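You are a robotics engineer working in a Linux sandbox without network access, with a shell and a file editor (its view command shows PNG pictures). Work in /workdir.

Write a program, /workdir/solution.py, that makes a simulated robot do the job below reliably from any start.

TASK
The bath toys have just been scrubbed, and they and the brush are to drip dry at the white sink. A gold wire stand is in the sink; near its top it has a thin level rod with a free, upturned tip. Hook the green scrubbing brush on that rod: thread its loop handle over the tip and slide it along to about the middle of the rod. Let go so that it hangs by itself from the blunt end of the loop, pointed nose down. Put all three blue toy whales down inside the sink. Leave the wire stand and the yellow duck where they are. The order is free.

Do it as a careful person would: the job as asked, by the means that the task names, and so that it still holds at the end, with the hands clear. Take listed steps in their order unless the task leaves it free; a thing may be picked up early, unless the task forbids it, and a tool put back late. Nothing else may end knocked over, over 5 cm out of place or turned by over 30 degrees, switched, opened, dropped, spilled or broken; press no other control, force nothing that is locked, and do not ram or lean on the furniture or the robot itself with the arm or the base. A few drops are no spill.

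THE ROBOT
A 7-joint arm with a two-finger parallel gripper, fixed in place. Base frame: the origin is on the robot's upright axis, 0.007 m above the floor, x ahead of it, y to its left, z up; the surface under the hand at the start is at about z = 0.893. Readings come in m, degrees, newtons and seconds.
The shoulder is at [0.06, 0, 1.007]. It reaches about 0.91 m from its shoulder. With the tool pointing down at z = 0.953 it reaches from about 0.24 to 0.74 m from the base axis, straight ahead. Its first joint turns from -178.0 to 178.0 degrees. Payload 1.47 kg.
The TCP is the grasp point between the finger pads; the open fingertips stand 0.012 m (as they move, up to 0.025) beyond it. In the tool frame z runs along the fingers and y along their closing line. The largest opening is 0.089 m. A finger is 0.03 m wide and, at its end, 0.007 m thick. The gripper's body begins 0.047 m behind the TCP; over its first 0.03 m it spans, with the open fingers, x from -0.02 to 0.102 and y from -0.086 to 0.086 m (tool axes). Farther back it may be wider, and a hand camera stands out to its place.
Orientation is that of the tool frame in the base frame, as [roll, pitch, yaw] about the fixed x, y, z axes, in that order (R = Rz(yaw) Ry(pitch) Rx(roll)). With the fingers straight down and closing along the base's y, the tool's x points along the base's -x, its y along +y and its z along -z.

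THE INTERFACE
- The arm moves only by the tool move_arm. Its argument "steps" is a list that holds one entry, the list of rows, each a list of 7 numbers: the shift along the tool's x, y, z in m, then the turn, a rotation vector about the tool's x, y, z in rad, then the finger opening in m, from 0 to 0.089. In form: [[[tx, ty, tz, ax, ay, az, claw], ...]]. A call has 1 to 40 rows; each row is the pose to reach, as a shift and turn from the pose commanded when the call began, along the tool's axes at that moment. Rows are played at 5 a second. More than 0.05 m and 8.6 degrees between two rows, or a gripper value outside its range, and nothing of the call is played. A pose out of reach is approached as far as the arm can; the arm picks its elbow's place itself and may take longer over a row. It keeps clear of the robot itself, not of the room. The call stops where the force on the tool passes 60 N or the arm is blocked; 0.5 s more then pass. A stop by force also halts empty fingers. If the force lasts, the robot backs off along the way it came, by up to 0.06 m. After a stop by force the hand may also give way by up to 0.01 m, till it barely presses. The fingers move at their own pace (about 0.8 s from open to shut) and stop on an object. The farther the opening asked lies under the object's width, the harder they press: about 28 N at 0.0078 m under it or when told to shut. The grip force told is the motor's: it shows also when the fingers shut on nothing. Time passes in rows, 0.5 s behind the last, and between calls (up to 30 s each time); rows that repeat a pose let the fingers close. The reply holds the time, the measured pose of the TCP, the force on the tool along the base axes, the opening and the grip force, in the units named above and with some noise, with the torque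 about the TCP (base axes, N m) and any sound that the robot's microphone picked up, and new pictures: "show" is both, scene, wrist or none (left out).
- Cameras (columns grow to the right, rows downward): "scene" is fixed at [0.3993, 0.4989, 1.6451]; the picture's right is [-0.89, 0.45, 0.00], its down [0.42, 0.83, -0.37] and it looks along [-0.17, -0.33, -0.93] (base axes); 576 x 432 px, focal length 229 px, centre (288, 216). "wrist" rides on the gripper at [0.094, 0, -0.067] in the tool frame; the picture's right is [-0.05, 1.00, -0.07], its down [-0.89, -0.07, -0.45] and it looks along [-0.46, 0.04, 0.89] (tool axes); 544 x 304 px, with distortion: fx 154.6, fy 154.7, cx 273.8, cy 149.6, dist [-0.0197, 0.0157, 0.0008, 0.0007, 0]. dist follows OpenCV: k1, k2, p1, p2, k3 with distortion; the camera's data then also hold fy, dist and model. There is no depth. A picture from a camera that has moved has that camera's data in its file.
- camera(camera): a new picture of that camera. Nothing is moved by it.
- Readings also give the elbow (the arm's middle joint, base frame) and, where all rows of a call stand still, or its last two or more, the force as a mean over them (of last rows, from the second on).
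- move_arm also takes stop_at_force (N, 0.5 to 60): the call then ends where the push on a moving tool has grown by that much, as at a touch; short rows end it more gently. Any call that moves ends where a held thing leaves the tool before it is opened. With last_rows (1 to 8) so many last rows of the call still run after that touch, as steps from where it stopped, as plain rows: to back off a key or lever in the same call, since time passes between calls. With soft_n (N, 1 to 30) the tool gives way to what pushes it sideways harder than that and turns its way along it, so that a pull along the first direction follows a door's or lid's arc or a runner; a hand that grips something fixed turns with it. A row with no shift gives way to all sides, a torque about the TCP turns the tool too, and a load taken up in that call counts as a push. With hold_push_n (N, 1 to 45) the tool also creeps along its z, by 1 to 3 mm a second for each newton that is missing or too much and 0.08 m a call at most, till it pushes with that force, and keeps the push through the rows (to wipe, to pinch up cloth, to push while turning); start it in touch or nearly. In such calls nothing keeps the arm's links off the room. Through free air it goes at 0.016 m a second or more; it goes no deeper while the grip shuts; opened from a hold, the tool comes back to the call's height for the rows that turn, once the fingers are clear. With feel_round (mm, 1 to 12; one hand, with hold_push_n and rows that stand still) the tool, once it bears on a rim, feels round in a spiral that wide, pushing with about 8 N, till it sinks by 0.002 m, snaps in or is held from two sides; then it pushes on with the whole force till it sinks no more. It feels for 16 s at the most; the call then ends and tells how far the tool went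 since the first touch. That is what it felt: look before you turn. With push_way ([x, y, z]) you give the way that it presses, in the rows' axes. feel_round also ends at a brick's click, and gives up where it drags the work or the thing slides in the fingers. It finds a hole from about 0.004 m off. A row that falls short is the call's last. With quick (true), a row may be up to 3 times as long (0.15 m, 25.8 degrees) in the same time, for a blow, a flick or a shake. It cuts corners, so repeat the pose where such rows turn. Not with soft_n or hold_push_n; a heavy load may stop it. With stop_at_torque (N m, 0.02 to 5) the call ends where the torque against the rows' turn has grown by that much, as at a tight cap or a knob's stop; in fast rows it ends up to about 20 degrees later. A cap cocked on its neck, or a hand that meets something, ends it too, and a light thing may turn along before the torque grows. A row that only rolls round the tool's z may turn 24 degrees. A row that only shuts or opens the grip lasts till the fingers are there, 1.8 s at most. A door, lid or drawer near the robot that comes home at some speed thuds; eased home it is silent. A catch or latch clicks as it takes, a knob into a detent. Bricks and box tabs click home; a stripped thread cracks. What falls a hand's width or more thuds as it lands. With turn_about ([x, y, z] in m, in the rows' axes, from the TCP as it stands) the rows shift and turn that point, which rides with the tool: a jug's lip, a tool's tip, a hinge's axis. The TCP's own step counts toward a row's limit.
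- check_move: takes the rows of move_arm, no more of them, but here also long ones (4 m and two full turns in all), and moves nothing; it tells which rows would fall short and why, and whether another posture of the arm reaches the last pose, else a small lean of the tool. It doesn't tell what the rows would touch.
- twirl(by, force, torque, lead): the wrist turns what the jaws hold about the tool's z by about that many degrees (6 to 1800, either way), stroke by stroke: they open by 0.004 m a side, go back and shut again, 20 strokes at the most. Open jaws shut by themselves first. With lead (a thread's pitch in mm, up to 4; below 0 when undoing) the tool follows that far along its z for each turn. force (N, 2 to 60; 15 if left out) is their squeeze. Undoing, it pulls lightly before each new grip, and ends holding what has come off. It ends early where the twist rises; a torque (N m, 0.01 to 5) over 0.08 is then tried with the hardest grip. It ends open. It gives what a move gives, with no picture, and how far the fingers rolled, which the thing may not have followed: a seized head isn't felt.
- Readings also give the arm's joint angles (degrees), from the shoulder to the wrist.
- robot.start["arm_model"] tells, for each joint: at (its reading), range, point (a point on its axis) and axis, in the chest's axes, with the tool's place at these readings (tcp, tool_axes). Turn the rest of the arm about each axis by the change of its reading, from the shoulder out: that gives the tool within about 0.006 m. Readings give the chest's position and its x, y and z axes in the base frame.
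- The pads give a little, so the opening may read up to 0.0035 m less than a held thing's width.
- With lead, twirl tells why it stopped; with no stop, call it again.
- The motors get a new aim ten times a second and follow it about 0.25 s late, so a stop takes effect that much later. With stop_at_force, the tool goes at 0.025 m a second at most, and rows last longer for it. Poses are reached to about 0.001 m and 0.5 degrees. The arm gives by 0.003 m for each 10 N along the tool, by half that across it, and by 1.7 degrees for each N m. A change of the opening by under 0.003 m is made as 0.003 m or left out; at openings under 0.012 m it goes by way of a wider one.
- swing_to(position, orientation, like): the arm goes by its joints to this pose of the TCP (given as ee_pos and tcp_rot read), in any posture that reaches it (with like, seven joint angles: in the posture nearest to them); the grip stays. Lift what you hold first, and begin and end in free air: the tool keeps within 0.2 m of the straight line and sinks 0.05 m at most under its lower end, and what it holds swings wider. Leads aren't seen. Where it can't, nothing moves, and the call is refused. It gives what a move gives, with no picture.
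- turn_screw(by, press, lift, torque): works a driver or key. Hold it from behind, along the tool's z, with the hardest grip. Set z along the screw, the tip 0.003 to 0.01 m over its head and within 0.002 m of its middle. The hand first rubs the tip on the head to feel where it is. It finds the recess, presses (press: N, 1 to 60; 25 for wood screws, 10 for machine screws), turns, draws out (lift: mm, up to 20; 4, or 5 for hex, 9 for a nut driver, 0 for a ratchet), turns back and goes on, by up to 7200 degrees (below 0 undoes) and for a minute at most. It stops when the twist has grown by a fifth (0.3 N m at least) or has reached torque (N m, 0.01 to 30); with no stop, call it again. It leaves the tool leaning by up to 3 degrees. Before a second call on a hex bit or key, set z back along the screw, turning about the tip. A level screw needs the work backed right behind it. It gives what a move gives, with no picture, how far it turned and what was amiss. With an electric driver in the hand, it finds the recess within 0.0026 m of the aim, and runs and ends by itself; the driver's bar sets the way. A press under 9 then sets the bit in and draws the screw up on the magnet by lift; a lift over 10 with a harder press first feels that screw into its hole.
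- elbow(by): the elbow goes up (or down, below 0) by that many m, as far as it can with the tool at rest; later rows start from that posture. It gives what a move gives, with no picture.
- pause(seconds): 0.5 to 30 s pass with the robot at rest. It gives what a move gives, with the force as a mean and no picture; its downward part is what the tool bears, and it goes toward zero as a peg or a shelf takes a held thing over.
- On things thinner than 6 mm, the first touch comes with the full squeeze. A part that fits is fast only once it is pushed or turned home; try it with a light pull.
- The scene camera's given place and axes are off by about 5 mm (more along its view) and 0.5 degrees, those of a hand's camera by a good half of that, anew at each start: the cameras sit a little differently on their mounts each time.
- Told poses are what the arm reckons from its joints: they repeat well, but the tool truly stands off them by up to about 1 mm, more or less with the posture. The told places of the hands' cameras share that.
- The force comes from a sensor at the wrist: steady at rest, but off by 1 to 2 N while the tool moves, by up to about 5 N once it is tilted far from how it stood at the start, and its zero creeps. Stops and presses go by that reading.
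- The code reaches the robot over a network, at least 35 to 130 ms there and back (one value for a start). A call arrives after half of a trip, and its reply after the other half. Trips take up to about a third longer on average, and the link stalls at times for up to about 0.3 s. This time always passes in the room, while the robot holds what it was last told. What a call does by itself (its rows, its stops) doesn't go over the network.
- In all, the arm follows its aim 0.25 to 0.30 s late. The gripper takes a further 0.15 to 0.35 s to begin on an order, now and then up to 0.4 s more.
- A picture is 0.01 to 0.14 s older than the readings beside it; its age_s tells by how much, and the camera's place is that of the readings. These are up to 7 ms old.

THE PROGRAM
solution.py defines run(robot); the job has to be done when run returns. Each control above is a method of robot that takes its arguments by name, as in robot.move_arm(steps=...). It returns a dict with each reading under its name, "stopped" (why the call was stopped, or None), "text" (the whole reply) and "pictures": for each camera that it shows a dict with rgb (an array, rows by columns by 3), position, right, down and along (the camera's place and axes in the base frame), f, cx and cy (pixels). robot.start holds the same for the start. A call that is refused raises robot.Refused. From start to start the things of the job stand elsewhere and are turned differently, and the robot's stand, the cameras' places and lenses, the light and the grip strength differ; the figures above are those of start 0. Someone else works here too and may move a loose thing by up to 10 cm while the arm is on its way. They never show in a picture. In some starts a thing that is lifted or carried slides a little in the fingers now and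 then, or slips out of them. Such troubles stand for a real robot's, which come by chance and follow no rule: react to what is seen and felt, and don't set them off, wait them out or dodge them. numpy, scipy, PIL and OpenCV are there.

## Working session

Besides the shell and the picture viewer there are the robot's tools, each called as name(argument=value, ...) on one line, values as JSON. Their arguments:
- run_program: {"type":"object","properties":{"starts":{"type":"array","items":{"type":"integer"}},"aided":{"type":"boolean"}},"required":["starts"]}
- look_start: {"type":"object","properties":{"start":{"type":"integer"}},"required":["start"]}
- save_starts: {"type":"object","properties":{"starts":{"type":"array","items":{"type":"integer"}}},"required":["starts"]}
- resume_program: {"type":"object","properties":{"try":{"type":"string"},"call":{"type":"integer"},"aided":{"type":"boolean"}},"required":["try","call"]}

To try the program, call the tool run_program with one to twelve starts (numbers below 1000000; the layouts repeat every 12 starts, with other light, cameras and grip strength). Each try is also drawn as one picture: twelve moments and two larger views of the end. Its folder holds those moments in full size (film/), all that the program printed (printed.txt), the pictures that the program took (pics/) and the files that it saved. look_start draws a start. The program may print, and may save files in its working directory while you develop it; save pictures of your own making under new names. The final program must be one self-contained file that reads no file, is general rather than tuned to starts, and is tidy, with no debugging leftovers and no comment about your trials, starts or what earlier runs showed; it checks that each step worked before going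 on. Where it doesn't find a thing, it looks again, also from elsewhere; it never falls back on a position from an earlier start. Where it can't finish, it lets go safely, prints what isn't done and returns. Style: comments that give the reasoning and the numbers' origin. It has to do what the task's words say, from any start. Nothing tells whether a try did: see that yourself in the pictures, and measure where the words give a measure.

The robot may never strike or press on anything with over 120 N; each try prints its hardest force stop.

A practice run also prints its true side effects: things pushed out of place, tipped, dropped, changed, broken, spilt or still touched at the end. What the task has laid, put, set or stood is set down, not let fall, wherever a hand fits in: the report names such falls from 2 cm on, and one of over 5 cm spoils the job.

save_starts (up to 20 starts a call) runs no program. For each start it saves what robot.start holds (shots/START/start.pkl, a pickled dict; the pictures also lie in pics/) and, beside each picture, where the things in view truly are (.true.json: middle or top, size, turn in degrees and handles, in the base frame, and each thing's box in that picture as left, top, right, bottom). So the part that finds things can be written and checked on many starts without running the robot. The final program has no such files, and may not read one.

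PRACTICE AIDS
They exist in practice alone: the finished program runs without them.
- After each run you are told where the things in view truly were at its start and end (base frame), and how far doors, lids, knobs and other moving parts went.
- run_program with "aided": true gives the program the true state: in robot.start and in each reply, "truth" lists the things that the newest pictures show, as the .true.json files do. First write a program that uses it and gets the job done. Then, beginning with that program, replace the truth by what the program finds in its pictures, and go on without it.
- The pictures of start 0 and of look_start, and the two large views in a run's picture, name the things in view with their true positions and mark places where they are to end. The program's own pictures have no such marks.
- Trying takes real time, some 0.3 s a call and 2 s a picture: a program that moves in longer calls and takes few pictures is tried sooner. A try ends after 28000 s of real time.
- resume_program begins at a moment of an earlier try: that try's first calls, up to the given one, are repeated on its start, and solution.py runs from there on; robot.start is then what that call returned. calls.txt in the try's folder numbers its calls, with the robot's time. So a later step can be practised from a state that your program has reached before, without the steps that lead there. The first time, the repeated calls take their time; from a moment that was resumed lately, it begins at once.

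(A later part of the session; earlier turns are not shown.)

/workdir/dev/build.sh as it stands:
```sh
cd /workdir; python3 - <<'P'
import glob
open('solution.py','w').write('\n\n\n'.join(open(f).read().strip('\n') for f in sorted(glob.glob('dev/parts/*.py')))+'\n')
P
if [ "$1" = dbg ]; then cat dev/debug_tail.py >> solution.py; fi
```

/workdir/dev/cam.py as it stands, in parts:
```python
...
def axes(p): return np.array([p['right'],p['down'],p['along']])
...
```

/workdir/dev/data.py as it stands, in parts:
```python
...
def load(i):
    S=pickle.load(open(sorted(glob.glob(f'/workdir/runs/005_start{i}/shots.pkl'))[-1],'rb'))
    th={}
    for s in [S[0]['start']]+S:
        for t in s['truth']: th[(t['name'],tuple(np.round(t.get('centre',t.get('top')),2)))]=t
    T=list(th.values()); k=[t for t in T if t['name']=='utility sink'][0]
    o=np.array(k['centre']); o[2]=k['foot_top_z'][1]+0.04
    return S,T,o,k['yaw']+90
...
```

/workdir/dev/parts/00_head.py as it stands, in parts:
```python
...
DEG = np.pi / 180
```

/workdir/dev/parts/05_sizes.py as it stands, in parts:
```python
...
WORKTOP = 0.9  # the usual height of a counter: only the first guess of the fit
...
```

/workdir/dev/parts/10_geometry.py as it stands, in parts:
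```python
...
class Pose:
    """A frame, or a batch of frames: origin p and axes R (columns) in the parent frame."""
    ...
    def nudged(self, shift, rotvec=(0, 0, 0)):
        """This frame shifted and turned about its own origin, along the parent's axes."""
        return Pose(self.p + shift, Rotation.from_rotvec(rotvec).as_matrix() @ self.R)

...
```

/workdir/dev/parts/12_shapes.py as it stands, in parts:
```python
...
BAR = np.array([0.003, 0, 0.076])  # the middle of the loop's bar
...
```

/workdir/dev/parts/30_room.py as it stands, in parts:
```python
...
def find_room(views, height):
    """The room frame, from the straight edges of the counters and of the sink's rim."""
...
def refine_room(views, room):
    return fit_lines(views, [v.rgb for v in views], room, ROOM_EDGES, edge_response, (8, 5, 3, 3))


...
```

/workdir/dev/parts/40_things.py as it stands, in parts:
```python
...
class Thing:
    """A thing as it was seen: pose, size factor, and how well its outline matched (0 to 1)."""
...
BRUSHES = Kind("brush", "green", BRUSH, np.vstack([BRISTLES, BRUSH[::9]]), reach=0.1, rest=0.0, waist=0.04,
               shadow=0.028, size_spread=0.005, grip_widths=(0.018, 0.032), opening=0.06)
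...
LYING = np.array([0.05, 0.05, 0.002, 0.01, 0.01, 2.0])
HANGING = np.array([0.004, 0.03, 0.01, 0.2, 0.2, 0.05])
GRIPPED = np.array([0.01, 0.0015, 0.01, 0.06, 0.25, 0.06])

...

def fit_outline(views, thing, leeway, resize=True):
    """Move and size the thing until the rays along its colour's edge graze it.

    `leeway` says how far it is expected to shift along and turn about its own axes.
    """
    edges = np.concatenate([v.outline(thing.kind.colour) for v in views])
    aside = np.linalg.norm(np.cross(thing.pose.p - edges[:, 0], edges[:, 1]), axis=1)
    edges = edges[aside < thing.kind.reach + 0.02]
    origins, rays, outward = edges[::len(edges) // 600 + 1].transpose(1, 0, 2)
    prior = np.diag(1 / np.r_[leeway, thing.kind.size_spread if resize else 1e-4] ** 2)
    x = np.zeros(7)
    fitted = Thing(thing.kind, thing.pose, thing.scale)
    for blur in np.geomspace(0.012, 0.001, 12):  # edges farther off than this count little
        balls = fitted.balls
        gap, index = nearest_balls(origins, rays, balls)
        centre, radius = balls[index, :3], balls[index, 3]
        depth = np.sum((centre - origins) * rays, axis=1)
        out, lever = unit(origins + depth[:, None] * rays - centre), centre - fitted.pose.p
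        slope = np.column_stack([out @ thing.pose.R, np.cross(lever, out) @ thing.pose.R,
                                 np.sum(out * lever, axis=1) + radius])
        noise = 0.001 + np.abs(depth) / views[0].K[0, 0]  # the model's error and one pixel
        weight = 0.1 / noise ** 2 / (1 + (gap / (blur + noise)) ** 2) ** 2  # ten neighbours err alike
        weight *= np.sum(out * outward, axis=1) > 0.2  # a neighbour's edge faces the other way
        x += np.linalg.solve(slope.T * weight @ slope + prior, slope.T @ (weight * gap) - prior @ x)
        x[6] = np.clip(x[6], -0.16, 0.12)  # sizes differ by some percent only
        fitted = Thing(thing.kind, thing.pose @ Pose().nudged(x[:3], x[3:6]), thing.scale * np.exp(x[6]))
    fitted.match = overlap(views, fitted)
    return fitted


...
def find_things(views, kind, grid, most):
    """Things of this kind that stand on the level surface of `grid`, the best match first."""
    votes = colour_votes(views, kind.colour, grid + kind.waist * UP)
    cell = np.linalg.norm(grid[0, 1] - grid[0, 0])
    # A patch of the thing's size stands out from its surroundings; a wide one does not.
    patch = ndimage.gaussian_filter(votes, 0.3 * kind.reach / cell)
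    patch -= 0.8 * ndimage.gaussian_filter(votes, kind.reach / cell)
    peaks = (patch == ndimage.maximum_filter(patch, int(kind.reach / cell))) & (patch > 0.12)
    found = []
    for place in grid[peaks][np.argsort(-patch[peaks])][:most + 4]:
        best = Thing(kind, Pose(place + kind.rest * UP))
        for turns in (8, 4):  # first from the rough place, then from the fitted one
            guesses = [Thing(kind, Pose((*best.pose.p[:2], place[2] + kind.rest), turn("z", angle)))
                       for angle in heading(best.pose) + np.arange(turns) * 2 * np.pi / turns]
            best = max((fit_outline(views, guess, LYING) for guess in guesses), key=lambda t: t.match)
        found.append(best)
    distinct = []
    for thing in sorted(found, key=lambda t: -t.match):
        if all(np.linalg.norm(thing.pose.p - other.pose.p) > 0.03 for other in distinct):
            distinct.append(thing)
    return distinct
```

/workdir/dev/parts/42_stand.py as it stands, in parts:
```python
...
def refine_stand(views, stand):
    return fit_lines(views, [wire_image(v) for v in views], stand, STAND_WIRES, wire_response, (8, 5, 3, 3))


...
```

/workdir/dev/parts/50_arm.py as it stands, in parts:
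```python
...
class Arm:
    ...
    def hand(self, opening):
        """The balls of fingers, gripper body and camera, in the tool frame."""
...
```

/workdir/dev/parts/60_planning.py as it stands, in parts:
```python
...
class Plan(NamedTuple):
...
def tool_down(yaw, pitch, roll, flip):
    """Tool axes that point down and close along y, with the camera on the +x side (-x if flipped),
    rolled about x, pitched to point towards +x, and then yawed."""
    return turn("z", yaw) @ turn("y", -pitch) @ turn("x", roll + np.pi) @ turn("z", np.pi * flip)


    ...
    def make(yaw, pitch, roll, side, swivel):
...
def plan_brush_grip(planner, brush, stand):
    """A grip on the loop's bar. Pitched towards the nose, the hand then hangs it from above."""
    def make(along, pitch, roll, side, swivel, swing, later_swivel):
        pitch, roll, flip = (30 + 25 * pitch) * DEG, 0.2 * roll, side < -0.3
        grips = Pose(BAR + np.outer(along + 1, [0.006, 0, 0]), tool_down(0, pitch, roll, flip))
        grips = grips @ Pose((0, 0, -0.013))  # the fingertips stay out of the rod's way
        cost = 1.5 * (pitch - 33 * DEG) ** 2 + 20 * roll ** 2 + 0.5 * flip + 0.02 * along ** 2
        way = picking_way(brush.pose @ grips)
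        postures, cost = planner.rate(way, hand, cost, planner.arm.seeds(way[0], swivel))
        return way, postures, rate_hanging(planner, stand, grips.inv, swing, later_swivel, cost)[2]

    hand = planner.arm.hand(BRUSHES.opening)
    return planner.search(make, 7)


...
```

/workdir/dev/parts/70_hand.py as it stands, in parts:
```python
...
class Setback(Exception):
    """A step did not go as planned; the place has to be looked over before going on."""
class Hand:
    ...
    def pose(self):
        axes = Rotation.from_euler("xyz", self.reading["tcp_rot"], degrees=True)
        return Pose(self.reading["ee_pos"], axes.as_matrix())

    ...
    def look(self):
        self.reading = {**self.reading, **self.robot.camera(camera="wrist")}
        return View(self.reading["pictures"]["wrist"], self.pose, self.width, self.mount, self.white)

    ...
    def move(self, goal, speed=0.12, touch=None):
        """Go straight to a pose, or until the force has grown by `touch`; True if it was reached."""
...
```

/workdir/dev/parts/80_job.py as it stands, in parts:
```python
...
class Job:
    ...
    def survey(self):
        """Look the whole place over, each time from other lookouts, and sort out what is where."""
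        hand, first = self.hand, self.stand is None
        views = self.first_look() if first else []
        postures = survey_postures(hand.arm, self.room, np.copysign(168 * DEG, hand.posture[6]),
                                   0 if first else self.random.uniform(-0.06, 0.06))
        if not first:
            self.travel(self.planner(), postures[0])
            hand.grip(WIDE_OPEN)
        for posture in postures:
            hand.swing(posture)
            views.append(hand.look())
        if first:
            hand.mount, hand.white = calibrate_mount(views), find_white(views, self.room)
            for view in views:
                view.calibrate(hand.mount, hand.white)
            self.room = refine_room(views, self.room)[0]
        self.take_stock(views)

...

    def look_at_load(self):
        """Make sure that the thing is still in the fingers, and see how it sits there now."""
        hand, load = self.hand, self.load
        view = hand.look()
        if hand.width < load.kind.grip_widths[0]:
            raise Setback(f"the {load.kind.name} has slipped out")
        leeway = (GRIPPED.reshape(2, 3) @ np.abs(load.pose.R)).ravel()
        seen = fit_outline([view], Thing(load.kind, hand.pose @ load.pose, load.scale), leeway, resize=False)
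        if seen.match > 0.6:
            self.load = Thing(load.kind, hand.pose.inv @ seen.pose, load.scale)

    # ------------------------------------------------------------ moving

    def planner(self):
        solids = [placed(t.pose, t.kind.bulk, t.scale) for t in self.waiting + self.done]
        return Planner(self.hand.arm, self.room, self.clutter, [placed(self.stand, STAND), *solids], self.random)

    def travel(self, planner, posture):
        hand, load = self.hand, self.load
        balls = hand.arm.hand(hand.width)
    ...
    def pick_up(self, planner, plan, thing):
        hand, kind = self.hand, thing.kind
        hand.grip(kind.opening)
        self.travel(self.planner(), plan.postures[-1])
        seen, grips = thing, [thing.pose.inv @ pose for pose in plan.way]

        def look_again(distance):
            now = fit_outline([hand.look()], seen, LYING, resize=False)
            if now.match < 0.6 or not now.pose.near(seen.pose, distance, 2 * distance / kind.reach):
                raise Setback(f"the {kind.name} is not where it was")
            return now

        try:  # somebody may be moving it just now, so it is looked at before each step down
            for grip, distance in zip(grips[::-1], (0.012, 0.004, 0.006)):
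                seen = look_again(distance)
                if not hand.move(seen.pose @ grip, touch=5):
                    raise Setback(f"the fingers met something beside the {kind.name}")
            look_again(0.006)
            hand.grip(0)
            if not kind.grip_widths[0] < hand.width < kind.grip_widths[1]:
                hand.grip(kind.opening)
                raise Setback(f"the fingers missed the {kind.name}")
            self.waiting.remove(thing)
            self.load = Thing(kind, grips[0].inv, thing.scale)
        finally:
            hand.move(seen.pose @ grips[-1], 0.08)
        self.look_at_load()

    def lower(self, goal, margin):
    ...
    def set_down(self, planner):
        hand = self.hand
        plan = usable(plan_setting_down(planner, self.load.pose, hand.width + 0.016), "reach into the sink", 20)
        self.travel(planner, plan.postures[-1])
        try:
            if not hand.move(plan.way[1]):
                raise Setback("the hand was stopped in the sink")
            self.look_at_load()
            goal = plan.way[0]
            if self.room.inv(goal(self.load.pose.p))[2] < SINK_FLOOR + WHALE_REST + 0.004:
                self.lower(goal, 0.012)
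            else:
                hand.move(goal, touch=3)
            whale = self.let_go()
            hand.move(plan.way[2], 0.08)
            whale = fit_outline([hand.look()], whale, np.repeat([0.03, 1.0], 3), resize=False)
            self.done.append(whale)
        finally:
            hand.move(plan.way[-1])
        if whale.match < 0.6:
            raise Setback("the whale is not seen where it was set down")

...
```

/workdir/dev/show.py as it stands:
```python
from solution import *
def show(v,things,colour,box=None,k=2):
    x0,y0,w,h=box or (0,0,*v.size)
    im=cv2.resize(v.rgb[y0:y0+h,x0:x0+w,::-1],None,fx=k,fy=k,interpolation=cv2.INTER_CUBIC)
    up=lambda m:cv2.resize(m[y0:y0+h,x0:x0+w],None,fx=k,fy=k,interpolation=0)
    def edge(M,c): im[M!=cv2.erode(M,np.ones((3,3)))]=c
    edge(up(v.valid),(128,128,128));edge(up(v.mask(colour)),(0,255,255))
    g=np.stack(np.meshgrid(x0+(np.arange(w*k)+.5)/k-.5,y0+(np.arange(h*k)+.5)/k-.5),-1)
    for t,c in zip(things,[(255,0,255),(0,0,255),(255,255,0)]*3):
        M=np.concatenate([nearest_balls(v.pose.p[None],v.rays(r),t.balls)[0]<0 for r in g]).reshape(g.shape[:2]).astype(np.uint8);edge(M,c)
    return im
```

View /workdir/v/m.png

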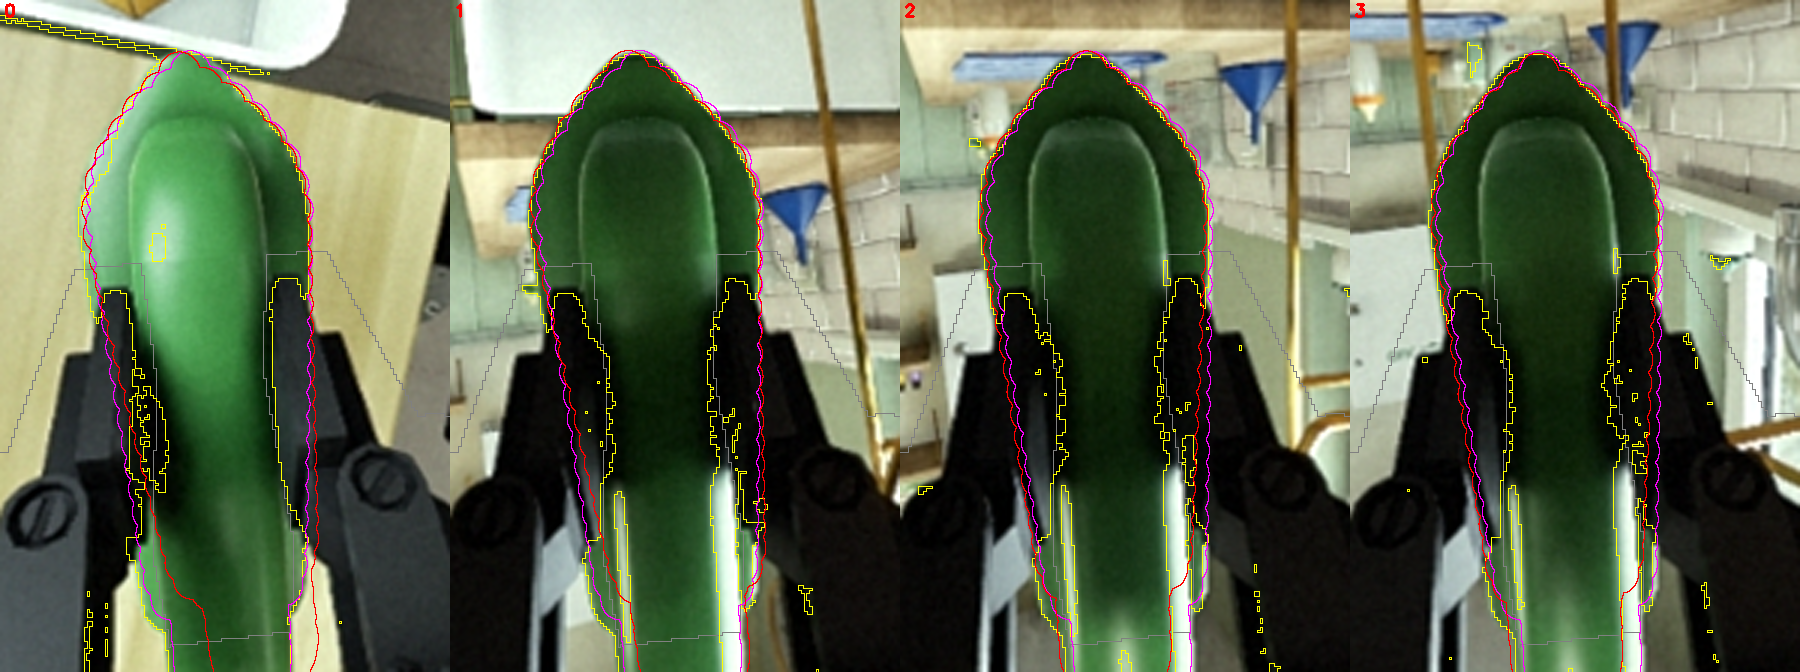

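```bash
cd /workdir
python3 - <<'E'
def sub(p,*pairs):
    p='/workdir/dev/parts/'+p;s=open(p).read()
    for a,b in zip(pairs[::2],pairs[1::2]):
        assert s.count(a)==1,(p,a,s.count(a));s=s.replace(a,b)
    open(p,'w').write(s)
open('/workdir/dev/ed.py','w').write('''def sub(p,*pairs):
    p='/workdir/dev/parts/'+p;s=open(p).read()
    for a,b in zip(pairs[::2],pairs[1::2]):
        assert s.count(a)==1,(p,a,s.count(a));s=s.replace(a,b)
    open(p,'w').write(s)
def between(p,a,b,new):
    p='/workdir/dev/parts/'+p;s=open(p).read();i=s.index(a);j=s.index(b,i) if b else len(s)
    open(p,'w').write(s[:i]+new+s[j:])
''')
import sys;sys.path.insert(0,'dev');from ed import *
sub('40_things.py',
'def fit_outline(views, thing, leeway, resize=True):','def fit_outline(views, thing, leeway, pivot=None, resize=False):',
'''    `leeway` says how far it is expected to shift along and turn about its own axes.
    """
''','''    `leeway` says how far it is expected to shift along and turn about the axes of the frame
    `pivot`, or its own.
    """
    pivot = pivot or thing.pose
''',
'''        slope = np.column_stack([out @ thing.pose.R, np.cross(lever, out) @ thing.pose.R,
''','''        slope = np.column_stack([out @ pivot.R, np.cross(centre - pivot(x[:3]), out) @ pivot.R,
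''',
'''Thing(thing.kind, thing.pose @ Pose().nudged(x[:3], x[3:6]), thing.scale * np.exp(x[6]))''',
'''Thing(thing.kind, pivot @ Pose().nudged(x[:3], x[3:6]) @ pivot.inv @ thing.pose,
                       thing.scale * np.exp(x[6]))''',
'fit_outline(views, guess, LYING) for guess in guesses), key=lambda t: t.match)','fit_outline(views, guess, LYING, resize=True) for guess in guesses),\n                       key=lambda t: t.match)',
'GRIPPED = np.array([0.01, 0.0015, 0.01, 0.06, 0.25, 0.06])','GRIPPED = np.array([0.004, 0.0015, 0.004, 0.03, 0.12, 0.03])')
sub('60_planning.py',
'''    def make(along, pitch, roll, side, swivel, swing, later_swivel):
        pitch, roll, flip = (30 + 25 * pitch) * DEG, 0.2 * roll, side < -0.3
        grips = Pose(BAR + np.outer(along + 1, [0.006, 0, 0]), tool_down(0, pitch, roll, flip))
''','''    def make(along, pitch, roll, swivel, swing, later_swivel):
        pitch, roll = (20 + 25 * pitch) * DEG, 0.2 * roll
        grips = Pose(BAR + np.outer(along + 1, [0.006, 0, 0]), tool_down(0, pitch, roll, True))
''',
'1.5 * (pitch - 33 * DEG) ** 2 + 20 * roll ** 2 + 0.5 * flip +','1.5 * (pitch - 20 * DEG) ** 2 + 20 * roll ** 2 +',
'''    """A grip on the loop's bar. Pitched towards the nose, the hand then hangs it from above."""''',
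'''    """A grip on the loop's bar, pitched towards the nose, so that the hand hangs it up from above.

    The camera is at the blunt end: from there it sees how the loop lies against the rod.
    """''')
sub('80_job.py','self.room = refine_room(views, self.room)[0]','self.room = refine_room(views, find_room(views, WORKTOP))[0]',
'LYING, resize=False)','LYING)','np.repeat([0.03, 1.0], 3), resize=False)','np.repeat([0.03, 1.0], 3))')
between('80_job.py','    def look_at_load','    # ------------------------------------------------------------ moving','''    def check_grip(self):
        if self.hand.width < self.load.kind.grip_widths[0]:
            raise Setback(f"the {self.load.kind.name} has slipped out")

    def look_at_rod(self, held):
        """See where the stand is, and how the brush sits in the fingers that took it at `held`."""
        view = self.hand.look()
        self.check_grip()
        brush = fit_outline([view], Thing(BRUSHES, view.tool @ held), GRIPPED, view.tool @ Pose((0, 0, 0.013)))
        stand, share = refine_stand([view], self.stand)

''')
sub('80_job.py','''            hand.move(seen.pose @ grips[-1], 0.08)
        self.look_at_load()''','''            hand.move(seen.pose @ grips[-1], 0.08)
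        self.check_grip()''','''        self.look_at_load()
        return felt''','''        self.check_grip()
        return felt''','''                self.look_at_load()
                if not''','''                self.look_at_rod(self.load.pose)
                if not''','''            self.look_at_load()
            if not self.lower''','''            self.look_at_rod(self.load.pose)
            if not self.lower''','''            self.look_at_load()
            goal''','''            self.check_grip()
            goal''')
E
sh dev/build.sh dbg
```

```text
(no output)
```

run_program(starts=[6,0,1,2,3,4], aided=true)

```text
start 6: the program ran to its end; ended at 36 s after 36 calls; force stops 0; side effects: none; picture: runs/010_start6/film.png
truly, at the start (base frame, m): scrubbing brush middle [0.426, 0.064, 0.951], turned -75.0 degrees; roll stand arm top [0.536, -0.178, 1.094], turned -76.0 degrees; toy whale middle [0.564, 0.324, 0.935], turned -116.0 degrees; utility sink middle [0.683, -0.313, 0.439], turned -90.0 degrees; toy whale middle [0.601, 0.21, 0.935], turned -123.0 degrees; toy whale middle [0.6, 0.127, 0.935], turned -177.0 degrees
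truly, at the end (base frame, m): scrubbing brush middle [0.426, 0.064, 0.951], turned -75.0 degrees; roll stand arm top [0.536, -0.178, 1.094], turned -76.0 degrees; toy whale middle [0.564, 0.324, 0.935], turned -116.0 degrees; utility sink middle [0.683, -0.313, 0.439], turned -90.0 degrees; toy whale middle [0.601, 0.21, 0.935], turned -123.0 degrees; toy whale middle [0.6, 0.127, 0.935], turned -177.0 degrees; tap spout middle [0.846, -0.311, 1.139], turned to 0.0 degrees (shut 0.0, open 60.0); measuring jug middle [0.673, -0.762, 0.983], turned -150.0 degrees
truly, parts that move: tap spout turns from 0 (shut) to 60 (open) degrees: 0 at the start, 0 to 0 on the way, 0 at the end
55  30   7  30  -5 102 169] F[0.0, 0.6, 0.5] w0.0889 dq [-3  1  7 -1 -5  1  1] 
   #23 t28 swing p[0.53  0.436 1.253] q[42  9  1 74  0 59  0] F[-0.1, -0.1, 0.6] w0.0889 dq [-1  0  1  0  0  0  0] 
   #25 t29 swing p[0.526 0.283 1.254] q[36 -6 -4 88 -1 66  0] F[-0.1, 0.0, 0.5] w0.0889 dq [ 4  0 -4  1 -1 -1  0] 
   #27 t30 swing p[0.523 0.135 1.254] q[ 16 -15   0  96   0  71   0] F[0.3, -0.1, 0.6] w0.0889 dq [0 0 0 0 0 0 0] 
   #29 t31 swing p[ 0.522 -0.011  1.254] q[ -1 -19  -1  99   0  72   0] F[0.1, 0.3, 0.6] w0.0889 dq [ 0  0 -1  0  0  0  0] 
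   #31 t32 swing p[ 0.525 -0.158  1.253] q[-18 -14  -1  94   0  71   0] F[-0.1, 0.0, 0.2] w0.0889 dq [ 1  0 -1  0  0  0  0] 
   #33 t34 swing p[ 0.53  -0.305  1.253] q[-24  -4  -9  87  -1  65   1] F[0.1, 0.2, 0.2] w0.0889 dq [ 9  0 -9  1 -1 -1  1] 
   #35 t36 swing p[ 0.536 -0.458  1.254] q[-42  13  -2  70   1  59  -1] F[-0.3, -0.1, 0.4] w0.0889 dq [ 2  0 -2 -1  1  1 -1] 
 refine_room [0.2s] [ 0.682 -0.321  0.901] yaw 0.5 share 0.68
 refine_stand [0.1s] [ 0.538 -0.178  1.092] yaw 13.7 share 0.76
 find_hanging [0.2s] brush [ 0.083 -0.042 -0.061] rpy[ 2 58 90] s1.00 m0.00
 find_things [0.1s] 
 find_things [0.8s] 
     whale [0.603 0.135 0.922] rpy[  0   0 -89] s1.04 m0.89
     whale [0.598 0.215 0.922] rpy[  0   0 -35] s1.09 m0.87
     whale [0.56  0.329 0.923] rpy[  0   0 -26] s1.02 m0.86
     whale [0.724 0.153 0.921] rpy[  0   0 115] s1.00 m0.58
     whale [0.726 0.27  0.921] rpy[ 0  0 94] s1.09 m0.58
     whale [0.793 0.298 0.921] rpy[   0    0 -171] s1.09 m0.57
     whale [0.802 0.143 0.921] rpy[   0    0 -162] s1.09 m0.56
 find_things [0.4s] 
     brush [0.426 0.064 0.902] rpy[  0   0 -75] s1.00 m0.91
     brush [0.586 0.656 0.901] rpy[  0   0 -89] s1.00 m0.57
Traceback (most recent call last):
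  File "solution.py", line 1349, in run
    try: _run(rec)
         ~~~~^^^^^
  File "solution.py", line 1299, in run
    job.deliver(thing)
    ~~~~~~~~~~~^^^^^^^
  File "solution.py", line 1266, in deliver
    plan, place = plan_brush_grip(planner, thing, self.stand), self.hang_up
                  ~~~~~~~~~~~~~~~^^^^^^^^^^^^^^^^^^^^^^^^^^^^
  File "solution.py", line 1330, in g
    try: r = f(*a, **k)
             ~^^^^^^^^^
  File "solution.py", line 973, in plan_brush_grip
    return planner.search(make, 7)
           ~~~~~~~~~~~~~~^^^^^^^^^
  File "solution.py", line 822, in search
    cost = make(*x.T)[2]
           ~~~~^^^^^^
TypeError: plan_brush_grip.<locals>.make() takes 6 positional arguments but 7 were given

start 0: the program ran to its end; ended at 39 s after 36 calls; force stops 0; side effects: none; picture: runs/010_start0/film.png
truly, at the start (base frame, m): scrubbing brush middle [0.359, 0.14, 0.935], turned 82.0 degrees; roll stand arm top [0.518, -0.125, 1.078], turned -86.0 degrees; toy whale middle [0.351, 0.616, 0.918], turned -67.0 degrees; utility sink middle [0.653, -0.251, 0.423], turned -83.0 degrees; toy whale middle [0.548, 0.222, 0.918], turned 127.0 degrees; toy whale middle [0.527, 0.497, 0.918], turned -70.0 degrees; laundry capsule middle [0.642, 0.209, 0.907], turned 90.0 degrees; laundry capsule middle [0.636, 0.258, 0.907], turned 92.0 degrees; laundry capsule middle [0.685, 0.215, 0.907], turned 101.0 degrees; laundry capsule middle [0.679, 0.263, 0.907], turned 98.0 degrees; laundry capsule middle [0.631, 0.306, 0.907], turned 92.0 degrees; laundry capsule middle [0.728, 0.22, 0.907], turned 97.0 degrees; capsule tub middle [0.676, 0.285, 0.917], turned -83.0 degrees; laundry capsule middle [0.673, 0.311, 0.907], turned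 90.0 degrees; laundry capsule middle [0.722, 0.268, 0.907], turned 92.0 degrees; laundry capsule middle [0.624, 0.355, 0.907], turned 96.0 degrees
truly, at the end (base frame, m): scrubbing brush middle [0.359, 0.14, 0.935], turned 82.0 degrees; roll stand arm top [0.518, -0.125, 1.078], turned -86.0 degrees; toy whale middle [0.351, 0.616, 0.918], turned -67.0 degrees; utility sink middle [0.653, -0.251, 0.423], turned -83.0 degrees; toy whale middle [0.548, 0.222, 0.918], turned 127.0 degrees; toy whale middle [0.527, 0.497, 0.918], turned -70.0 degrees; tap spout middle [0.815, -0.232, 1.123], turned to 0.0 degrees (shut 0.0, open 60.0)
truly, parts that move: tap spout turns from 0 (shut) to 60 (open) degrees: 0 at the start, 0 to 0 on the way, 0 at the end
ing p[0.252 0.566 1.221] q[  69   34    6   29   -4  106 -167] F[0.3, 0.4, 0.0] w0.0889 dq [-2  1  6 -2 -4  1  1] 
   #23 t29 swing p[0.411 0.496 1.262] q[60  5 -6 77  1 63  0] F[0.4, 0.5, 0.0] w0.0889 dq [ 6  0 -6  0  1  0  0] 
   #25 t31 swing p[0.424 0.343 1.263] q[ 43 -11   0  90   0  73   0] F[-0.5, 0.4, 0.1] w0.0889 dq [0 0 0 0 0 0 0] 
   #27 t32 swing p[0.451 0.203 1.262] q[ 28 -22   0 100   0  74   0] F[0.4, 0.5, 0.5] w0.0889 dq [0 0 0 0 0 0 0] 
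   #29 t34 swing p[0.496 0.059 1.261] q[  8 -22   0 100   0  74   0] F[0.2, 0.6, 0.1] w0.0889 dq [0 0 0 0 0 0 0] 
   #31 t36 swing p[ 0.489 -0.095  1.262] q[-12 -22   0 100   0  74   0] F[0.3, 0.7, 0.1] w0.0889 dq [0 0 0 0 0 0 0] 
   #33 t37 swing p[ 0.494 -0.238  1.262] q[-29 -12   0  91   0  73   0] F[0.1, -0.1, 0.1] w0.0889 dq [0 0 0 0 0 0 0] 
   #35 t39 swing p[ 0.517 -0.388  1.262] q[-34   3  -7  79   1  63  -1] F[0.2, 0.3, -0.2] w0.0889 dq [ 7  0 -7  0  1  0 -1] 
 refine_room [0.1s] [ 0.652 -0.253  0.892] yaw 6.8 share 0.88
 refine_stand [0.1s] [ 0.519 -0.126  1.076] yaw 3.8 share 0.79
 find_hanging [0.2s] brush [-0.04  -0.035 -0.063] rpy[ 0 76 90] s1.00 m0.00
 find_things [0.1s] 
 find_things [0.8s] 
     whale [0.554 0.227 0.911] rpy[   0    0 -143] s1.07 m0.88
     whale [0.346 0.613 0.911] rpy[ 0  0 22] s1.01 m0.87
     whale [0.522 0.495 0.911] rpy[ 0  0 19] s1.04 m0.86
     whale [0.732 0.217 0.912] rpy[   0    0 -172] s1.06 m0.59
     whale [0.621 0.346 0.911] rpy[   0    0 -102] s1.04 m0.58
     whale [0.644 0.209 0.911] rpy[  0   0 -19] s1.05 m0.56
     whale [0.711 0.367 0.911] rpy[  0   0 174] s1.02 m0.55
 find_things [0.4s] 
     brush [0.358 0.14  0.891] rpy[ 0  0 82] s1.00 m0.91
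     brush [0.445 0.671 0.891] rpy[ 0  0 92] s1.00 m0.54
Traceback (most recent call last):
  File "solution.py", line 1349, in run
    try: _run(rec)
         ~~~~^^^^^
  File "solution.py", line 1299, in run
    job.deliver(thing)
    ~~~~~~~~~~~^^^^^^^
  File "solution.py", line 1266, in deliver
    plan, place = plan_brush_grip(planner, thing, self.stand), self.hang_up
                  ~~~~~~~~~~~~~~~^^^^^^^^^^^^^^^^^^^^^^^^^^^^
  File "solution.py", line 1330, in g
    try: r = f(*a, **k)
             ~^^^^^^^^^
  File "solution.py", line 973, in plan_brush_grip
    return planner.search(make, 7)
           ~~~~~~~~~~~~~~^^^^^^^^^
  File "solution.py", line 822, in search
    cost = make(*x.T)[2]
           ~~~~^^^^^^
TypeError: plan_brush_grip.<locals>.make() takes 6 positional arguments but 7 were given

start 1: the program ran to its end; ended at 39 s after 37 calls; force stops 0; side effects: none; picture: runs/010_start1/film.png
truly, at the start (base frame, m): scrubbing brush middle [0.601, 0.104, 0.944], turned 93.0 degrees; roll stand arm top [0.542, -0.164, 1.086], turned -71.0 degrees; toy whale middle [0.511, 0.395, 0.928], turned 117.0 degrees; utility sink middle [0.693, -0.304, 0.432], turned -87.0 degrees; toy whale middle [0.531, 0.242, 0.928], turned 12.0 degrees; toy whale middle [0.575, 0.54, 0.928], turned 95.0 degrees; travel wash bottle flip lid middle [0.364, 0.171, 1.07], turned to -0.0 degrees (shut 0.0, open 150.0)
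truly, at the end (base frame, m): scrubbing brush middle [0.601, 0.104, 0.944], turned 93.0 degrees; roll stand arm top [0.542, -0.164, 1.086], turned -71.0 degrees; toy whale middle [0.511, 0.395, 0.928], turned 117.0 degrees; utility sink middle [0.693, -0.304, 0.432], turned -87.0 degrees; toy whale middle [0.531, 0.242, 0.928], turned 12.0 degrees; toy whale middle [0.575, 0.54, 0.928], turned 95.0 degrees; tap spout middle [0.855, -0.296, 1.132], turned to 0.0 degrees (shut 0.0, open 60.0)
truly, parts that move: travel wash bottle flip lid turns from 0 (shut) to 150 (open) degrees: -0 at the start, -0 to -0 on the way, -0 at the end; tap spout turns from 0 (shut) to 60 (open) degrees: 0 at the start, 0 to 0 on the way, 0 at the end
35   7  32  -4 109 169] F[0.0, 0.0, 0.3] w0.0889 dq [-2  0  7  1 -4  0  1] 
   #24 t30 swing p[0.503 0.459 1.27 ] q[44 10  3 70 -1 62  0] F[0.3, -0.7, -0.8] w0.0889 dq [-3  0  3  0 -1  0  0] 
   #26 t32 swing p[0.507 0.306 1.271] q[36 -5 -2 84  0 70  0] F[0.7, -0.3, -0.9] w0.0889 dq [ 2  0 -2  0  0  0  0] 
   #28 t33 swing p[0.51  0.157 1.271] q[ 20 -15  -1  93   0  74   0] F[0.6, -0.7, -1.2] w0.0889 dq [ 1  0 -1  1  0 -1  0] 
   #30 t34 swing p[0.516 0.011 1.271] q[  1 -19   0  96   0  75   0] F[0.6, -0.6, -1.2] w0.0889 dq [0 0 0 0 0 0 0] 
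   #32 t36 swing p[ 0.526 -0.133  1.27 ] q[-15 -13  -1  91   0  74   0] F[0.2, -0.5, -1.3] w0.0889 dq [ 1  0 -1  0  0  0  0] 
   #34 t38 swing p[ 0.538 -0.282  1.271] q[-21  -3  -9  82  -1  69   1] F[0.1, -0.5, -1.3] w0.0889 dq [ 9  0 -9  0 -1  0  1] 
   #36 t39 swing p[ 0.551 -0.434  1.271] q[-42  14   0  66   0  62   0] F[0.4, -0.9, -1.5] w0.0889 dq [ 0  0  1 -1  0  1  0] 
 refine_room [0.1s] [ 0.692 -0.305  0.9  ] yaw 3.0 share 0.89
 refine_stand [0.1s] [ 0.543 -0.164  1.085] yaw 18.8 share 0.80
 find_hanging [0.2s] brush [-0.04  -0.035 -0.063] rpy[ 0 76 90] s1.00 m0.00
 find_things [0.1s] 
 find_things [0.8s] 
     whale [0.518 0.398 0.92 ] rpy[   0    0 -154] s1.01 m0.90
     whale [0.582 0.542 0.921] rpy[   0    0 -173] s1.05 m0.87
     whale [0.532 0.235 0.92 ] rpy[  0   0 103] s1.09 m0.86
     whale [0.712 0.164 0.92 ] rpy[  0   0 -33] s1.10 m0.59
     whale [0.805 0.163 0.92 ] rpy[   0    0 -165] s1.04 m0.58
     whale [0.709 0.293 0.921] rpy[ 0  0 35] s1.10 m0.58
     whale [0.79  0.304 0.92 ] rpy[  0   0 166] s1.03 m0.56
 find_things [0.4s] 
     brush [0.599 0.104 0.9  ] rpy[ 0  0 92] s1.00 m0.74
     brush [0.549 0.641 0.9  ] rpy[  0   0 -85] s1.00 m0.54
Traceback (most recent call last):
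  File "solution.py", line 1349, in run
    try: _run(rec)
         ~~~~^^^^^
  File "solution.py", line 1299, in run
    job.deliver(thing)
    ~~~~~~~~~~~^^^^^^^
  File "solution.py", line 1266, in deliver
    plan, place = plan_brush_grip(planner, thing, self.stand), self.hang_up
                  ~~~~~~~~~~~~~~~^^^^^^^^^^^^^^^^^^^^^^^^^^^^
  File "solution.py", line 1330, in g
    try: r = f(*a, **k)
             ~^^^^^^^^^
  File "solution.py", line 973, in plan_brush_grip
    return planner.search(make, 7)
           ~~~~~~~~~~~~~~^^^^^^^^^
  File "solution.py", line 822, in search
    cost = make(*x.T)[2]
           ~~~~^^^^^^
TypeError: plan_brush_grip.<locals>.make() takes 6 positional arguments but 7 were given

start 2: the program ran to its end; ended at 40 s after 36 calls; force stops 0; side effects: none; picture: runs/010_start2/film.png
truly, at the start (base frame, m): scrubbing brush middle [0.47, 0.209, 0.94], turned 138.0 degrees; roll stand arm top [0.5, -0.152, 1.082], turned -72.0 degrees; toy whale middle [0.296, 0.299, 0.923], turned 132.0 degrees; utility sink middle [0.644, -0.264, 0.428], turned -85.0 degrees; toy whale middle [0.427, 0.402, 0.923], turned 49.0 degrees; toy whale middle [0.529, 0.422, 0.923], turned 94.0 degrees
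truly, at the end (base frame, m): scrubbing brush middle [0.47, 0.209, 0.94], turned 138.0 degrees; roll stand arm top [0.5, -0.152, 1.082], turned -72.0 degrees; toy whale middle [0.296, 0.299, 0.923], turned 132.0 degrees; utility sink middle [0.644, -0.264, 0.428], turned -85.0 degrees; toy whale middle [0.427, 0.402, 0.923], turned 49.0 degrees; toy whale middle [0.529, 0.422, 0.923], turned 94.0 degrees; tap spout middle [0.806, -0.249, 1.128], turned to 0.0 degrees (shut 0.0, open 60.0)
truly, parts that move: tap spout turns from 0 (shut) to 60 (open) degrees: 0 at the start, 0 to 0 on the way, 0 at the end
2   6  34  -4 105 169] F[-0.2, 0.1, -0.1] w0.0887 dq [-2 -1  6  3 -4 -1  1] 
   #23 t31 swing p[0.427 0.491 1.265] q[50  6  3 76  0 63  0] F[0.0, 0.4, -0.3] w0.0887 dq [-3  0  3  0  0  0  0] 
   #25 t33 swing p[0.436 0.339 1.265] q[ 44 -10  -1  89   0  72   0] F[0.1, 0.1, -0.1] w0.0887 dq [ 2  0 -1  0  0  0  0] 
   #27 t34 swing p[0.455 0.194 1.264] q[ 27 -22  -1 100   0  74   0] F[-0.1, 0.3, -0.4] w0.0887 dq [ 1  0 -1  0  0  0  0] 
   #29 t36 swing p[0.497 0.05  1.264] q[  7 -22   0 100   0  74   0] F[-0.1, 0.3, -0.3] w0.0887 dq [0 0 0 0 0 0 0] 
   #31 t37 swing p[ 0.487 -0.103  1.264] q[-13 -22  -1 100   0  74   0] F[-0.4, 0.5, -0.1] w0.0887 dq [ 1  0 -1  0  0  0  0] 
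   #33 t38 swing p[ 0.488 -0.246  1.265] q[-29 -12  -1  90   0  74   0] F[-0.2, 0.3, -0.3] w0.0887 dq [ 1  0 -1  0  0  1  0] 
   #35 t40 swing p[ 0.507 -0.397  1.265] q[-34   3  -8  78   1  65   0] F[-0.6, 0.1, -0.3] w0.0887 dq [ 7  0 -8  0  1  1  0] 
 refine_room [0.1s] [ 0.643 -0.264  0.897] yaw 5.3 share 0.92
 refine_stand [0.1s] [ 0.501 -0.152  1.082] yaw 17.7 share 0.75
 find_hanging [0.2s] brush [-0.04  -0.035 -0.063] rpy[ 0 76 90] s1.00 m0.00
 find_things [0.1s] 
 find_things [0.8s] 
     whale [0.302 0.304 0.917] rpy[   0    0 -138] s1.02 m0.91
     whale [0.536 0.424 0.917] rpy[   0    0 -173] s1.03 m0.89
     whale [0.432 0.399 0.916] rpy[  0   0 139] s1.07 m0.85
     whale [0.623 0.327 0.917] rpy[  0   0 -89] s1.05 m0.53
     whale [0.694 0.205 0.917] rpy[0 0 9] s1.02 m0.52
     whale [0.632 0.21  0.917] rpy[  0   0 105] s1.03 m0.51
     whale [0.716 0.339 0.917] rpy[  0   0 -94] s1.04 m0.49
 find_things [0.4s] 
     brush [0.47  0.21  0.896] rpy[  0   0 138] s1.00 m0.88
     brush [0.462 0.668 0.896] rpy[ 0  0 92] s1.00 m0.56
Traceback (most recent call last):
  File "solution.py", line 1349, in run
    try: _run(rec)
         ~~~~^^^^^
  File "solution.py", line 1299, in run
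    job.deliver(thing)
    ~~~~~~~~~~~^^^^^^^
  File "solution.py", line 1266, in deliver
    plan, place = plan_brush_grip(planner, thing, self.stand), self.hang_up
                  ~~~~~~~~~~~~~~~^^^^^^^^^^^^^^^^^^^^^^^^^^^^
  File "solution.py", line 1330, in g
    try: r = f(*a, **k)
             ~^^^^^^^^^
  File "solution.py", line 973, in plan_brush_grip
    return planner.search(make, 7)
           ~~~~~~~~~~~~~~^^^^^^^^^
  File "solution.py", line 822, in search
    cost = make(*x.T)[2]
           ~~~~^^^^^^
TypeError: plan_brush_grip.<locals>.make() takes 6 positional arguments but 7 were given

start 3: the program ran to its end; ended at 38 s after 36 calls; force stops 0; side effects: none; picture: runs/010_start3/film.png
truly, at the start (base frame, m): scrubbing brush middle [0.466, 0.088, 0.932], turned -72.0 degrees; roll stand arm top [0.474, -0.139, 1.075], turned -72.0 degrees; toy whale middle [0.327, 0.159, 0.915], turned 123.0 degrees; utility sink middle [0.617, -0.28, 0.42], turned -92.0 degrees; toy whale middle [0.328, 0.599, 0.915], turned 112.0 degrees; toy whale middle [0.539, 0.388, 0.915], turned -123.0 degrees; sun lotion bottle flip lid middle [0.361, 0.428, 1.067], turned to -0.0 degrees (shut 0.0, open 150.0); sun lotion bottle middle [0.361, 0.428, 0.977], turned 140.0 degrees
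truly, at the end (base frame, m): scrubbing brush middle [0.466, 0.088, 0.932], turned -72.0 degrees; roll stand arm top [0.474, -0.139, 1.075], turned -72.0 degrees; toy whale middle [0.327, 0.159, 0.915], turned 123.0 degrees; utility sink middle [0.617, -0.28, 0.42], turned -92.0 degrees; toy whale middle [0.328, 0.599, 0.915], turned 112.0 degrees; toy whale middle [0.539, 0.388, 0.915], turned -123.0 degrees; tap spout middle [0.78, -0.286, 1.12], turned to 0.0 degrees (shut 0.0, open 60.0)
truly, parts that move: sun lotion bottle flip lid turns from 0 (shut) to 150 (open) degrees: -0 at the start, -0 to -0 on the way, -0 at the end; tap spout turns from 0 (shut) to 60 (open) degrees: 0 at the start, 0 to 0 on the way, 0 at the end
] q[  62   32    4   34   -2  104 -167] F[0.0, 0.7, -1.0] w0.0888 dq [-2 -2  4  3 -2 -1  1] 
   #23 t27 swing p[0.498 0.494 1.263] q[47 14  2 67  0 60  0] F[0.4, 0.6, -2.2] w0.0888 dq [-1  0  2  0 -1  0  0] 
   #25 t30 swing p[0.488 0.341 1.263] q[41 -5 -2 85 -1 68  1] F[0.1, 0.8, -1.7] w0.0888 dq [ 3  0 -2  0 -1  0  1] 
   #27 t31 swing p[0.478 0.191 1.263] q[ 24 -19   0  98   0  73   0] F[0.2, 0.6, -1.5] w0.0888 dq [0 0 0 0 0 0 0] 
   #29 t32 swing p[0.497 0.048 1.262] q[  6 -22   0 101   0  74   0] F[0.5, 0.3, -1.4] w0.0888 dq [0 0 0 0 0 0 0] 
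   #31 t34 swing p[ 0.487 -0.105  1.262] q[-13 -22   0 100   0  74   0] F[0.7, 0.3, -1.0] w0.0888 dq [1 0 0 0 0 0 0] 
   #33 t36 swing p[ 0.464 -0.246  1.264] q[-31 -16   0  95   0  73   0] F[0.5, -0.1, -0.7] w0.0888 dq [0 0 0 0 0 0 0] 
   #35 t38 swing p[ 0.464 -0.398  1.263] q[-36  -2  -8  83   0  66   0] F[0.1, 0.0, -0.3] w0.0888 dq [ 8  0 -8  0  0  0  0] 
 refine_room [0.1s] [ 0.616 -0.28   0.89 ] yaw -2.0 share 0.86
 refine_stand [0.1s] [ 0.473 -0.139  1.076] yaw 17.8 share 0.79
 find_hanging [0.2s] brush [-0.04  -0.035 -0.063] rpy[ 0 76 90] s1.00 m0.00
 find_things [0.1s] 
 find_things [0.8s] 
     whale [0.333 0.162 0.91 ] rpy[   0    0 -147] s0.98 m0.88
     whale [0.534 0.391 0.91 ] rpy[  0   0 -35] s0.99 m0.86
     whale [0.334 0.6   0.911] rpy[   0    0 -156] s1.05 m0.82
     whale [0.689 0.183 0.91 ] rpy[   0    0 -175] s1.08 m0.56
     whale [0.745 0.175 0.91 ] rpy[   0    0 -167] s1.08 m0.56
     whale [0.689 0.298 0.91 ] rpy[  0   0 126] s1.06 m0.56
     whale [0.744 0.305 0.91 ] rpy[  0   0 -75] s1.11 m0.55
 find_things [0.4s] 
     brush [0.466 0.087 0.89 ] rpy[  0   0 -73] s1.00 m0.90
     brush [0.556 0.686 0.89 ] rpy[  0   0 -90] s1.00 m0.54
Traceback (most recent call last):
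  File "solution.py", line 1349, in run
    try: _run(rec)
         ~~~~^^^^^
  File "solution.py", line 1299, in run
    job.deliver(thing)
    ~~~~~~~~~~~^^^^^^^
  File "solution.py", line 1266, in deliver
    plan, place = plan_brush_grip(planner, thing, self.stand), self.hang_up
                  ~~~~~~~~~~~~~~~^^^^^^^^^^^^^^^^^^^^^^^^^^^^
  File "solution.py", line 1330, in g
    try: r = f(*a, **k)
             ~^^^^^^^^^
  File "solution.py", line 973, in plan_brush_grip
    return planner.search(make, 7)
           ~~~~~~~~~~~~~~^^^^^^^^^
  File "solution.py", line 822, in search
    cost = make(*x.T)[2]
           ~~~~^^^^^^
TypeError: plan_brush_grip.<locals>.make() takes 6 positional arguments but 7 were given

start 4: the program ran to its end; ended at 36 s after 36 calls; force stops 0; side effects: none; picture: runs/010_start4/film.png
truly, at the start (base frame, m): scrubbing brush middle [0.621, -0.04, 0.937], turned -49.0 degrees; roll stand arm top [0.351, -0.458, 1.08], turned -118.0 degrees; toy whale middle [0.573, 0.142, 0.92], turned -107.0 degrees; utility sink middle [0.365, -0.639, 0.425], turned -129.0 degrees; toy whale middle [0.842, -0.095, 0.92], turned 53.0 degrees; toy whale middle [0.776, 0.087, 0.92], turned 7.0 degrees
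truly, at the end (base frame, m): scrubbing brush middle [0.621, -0.04, 0.937], turned -49.0 degrees; utility sink middle [0.365, -0.639, 0.425], turned -129.0 degrees; toy whale middle [0.842, -0.095, 0.92], turned 53.0 degrees; toy whale middle [0.776, 0.087, 0.92], turned 7.0 degrees; tap spout middle [0.491, -0.742, 1.125], turned to 0.0 degrees (shut 0.0, open 60.0)
truly, parts that move: sun lotion bottle flip lid turns from 0 (shut) to 150 (open) degrees: -0 at the start, -0 to -0 on the way, -0 at the end; tap spout turns from 0 (shut) to 60 (open) degrees: 0 at the start, 0 to 0 on the way, 0 at the end
66] F[0.1, 0.7, -0.3] w0.0888 dq [-3 -1  8  3 -5 -1  2] 
   #23 t26 swing p[0.734 0.052 1.27 ] q[ 7 18 -3 62  1 61 -1] F[-0.2, 0.5, 0.2] w0.0888 dq [ 2  0 -3  0  1  0 -1] 
   #25 t28 swing p[ 0.633 -0.064  1.27 ] q[ 1  0 -8 80  0 66  0] F[-0.2, 0.2, 0.2] w0.0888 dq [ 7 -1 -8  1  0  0  0] 
   #27 t30 swing p[ 0.537 -0.174  1.271] q[-18  -9  -2  87   0  74   0] F[-0.1, 0.3, 0.3] w0.0888 dq [ 2  0 -2  0  0  0  0] 
   #29 t31 swing p[ 0.441 -0.287  1.271] q[-36 -15  -1  92   0  74   0] F[0.5, 0.4, 0.4] w0.0888 dq [ 1  0 -1  0  0  0  0] 
   #31 t33 swing p[ 0.35  -0.402  1.272] q[-53 -11  -1  89   0  74   0] F[0.0, 0.0, 0.3] w0.0888 dq [ 1  0 -1  0  0  0  0] 
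   #33 t34 swing p[ 0.259 -0.519  1.272] q[-59  -2  -9  82  -1  69   0] F[0.1, -0.1, 0.4] w0.0888 dq [10  0 -9  0 -1  0  0] 
   #35 t36 swing p[ 0.168 -0.638  1.272] q[-78  12  -3  68   1  62  -1] F[0.2, -0.1, 0.6] w0.0888 dq [ 2  0 -3  0  1  0 -1] 
 refine_room [0.1s] [ 0.363 -0.637  0.897] yaw -39.3 share 0.82
 refine_stand [0.1s] [ 0.351 -0.457  1.082] yaw -27.9 share 0.80
 find_hanging [0.2s] brush [-0.04  -0.035 -0.063] rpy[ 0 76 90] s1.00 m0.00
 find_things [0.1s] 
 find_things [0.9s] 
     whale [0.565 0.144 0.917] rpy[  0   0 -18] s0.98 m0.90
     whale [ 0.845 -0.099  0.917] rpy[  0   0 146] s1.05 m0.89
     whale [0.775 0.081 0.917] rpy[ 0  0 98] s1.01 m0.88
     whale [ 0.767 -0.205  0.918] rpy[   0    0 -152] s1.10 m0.57
     whale [ 0.848 -0.274  0.917] rpy[  0   0 102] s1.11 m0.55
     whale [ 0.77  -0.369  0.918] rpy[  0   0 157] s1.08 m0.54
     whale [ 0.69  -0.291  0.917] rpy[ 0  0 70] s1.03 m0.53
 find_things [0.5s] 
     brush [ 0.62  -0.038  0.897] rpy[  0   0 -49] s1.00 m0.88
     brush [0.885 0.15  0.897] rpy[ 0  0 46] s1.00 m0.48
Traceback (most recent call last):
  File "solution.py", line 1349, in run
    try: _run(rec)
         ~~~~^^^^^
  File "solution.py", line 1299, in run
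    job.deliver(thing)
    ~~~~~~~~~~~^^^^^^^
  File "solution.py", line 1266, in deliver
    plan, place = plan_brush_grip(planner, thing, self.stand), self.hang_up
                  ~~~~~~~~~~~~~~~^^^^^^^^^^^^^^^^^^^^^^^^^^^^
  File "solution.py", line 1330, in g
    try: r = f(*a, **k)
             ~^^^^^^^^^
  File "solution.py", line 973, in plan_brush_grip
    return planner.search(make, 7)
           ~~~~~~~~~~~~~~^^^^^^^^^
  File "solution.py", line 822, in search
    cost = make(*x.T)[2]
           ~~~~^^^^^^
TypeError: plan_brush_grip.<locals>.make() takes 6 positional arguments but 7 were given
```

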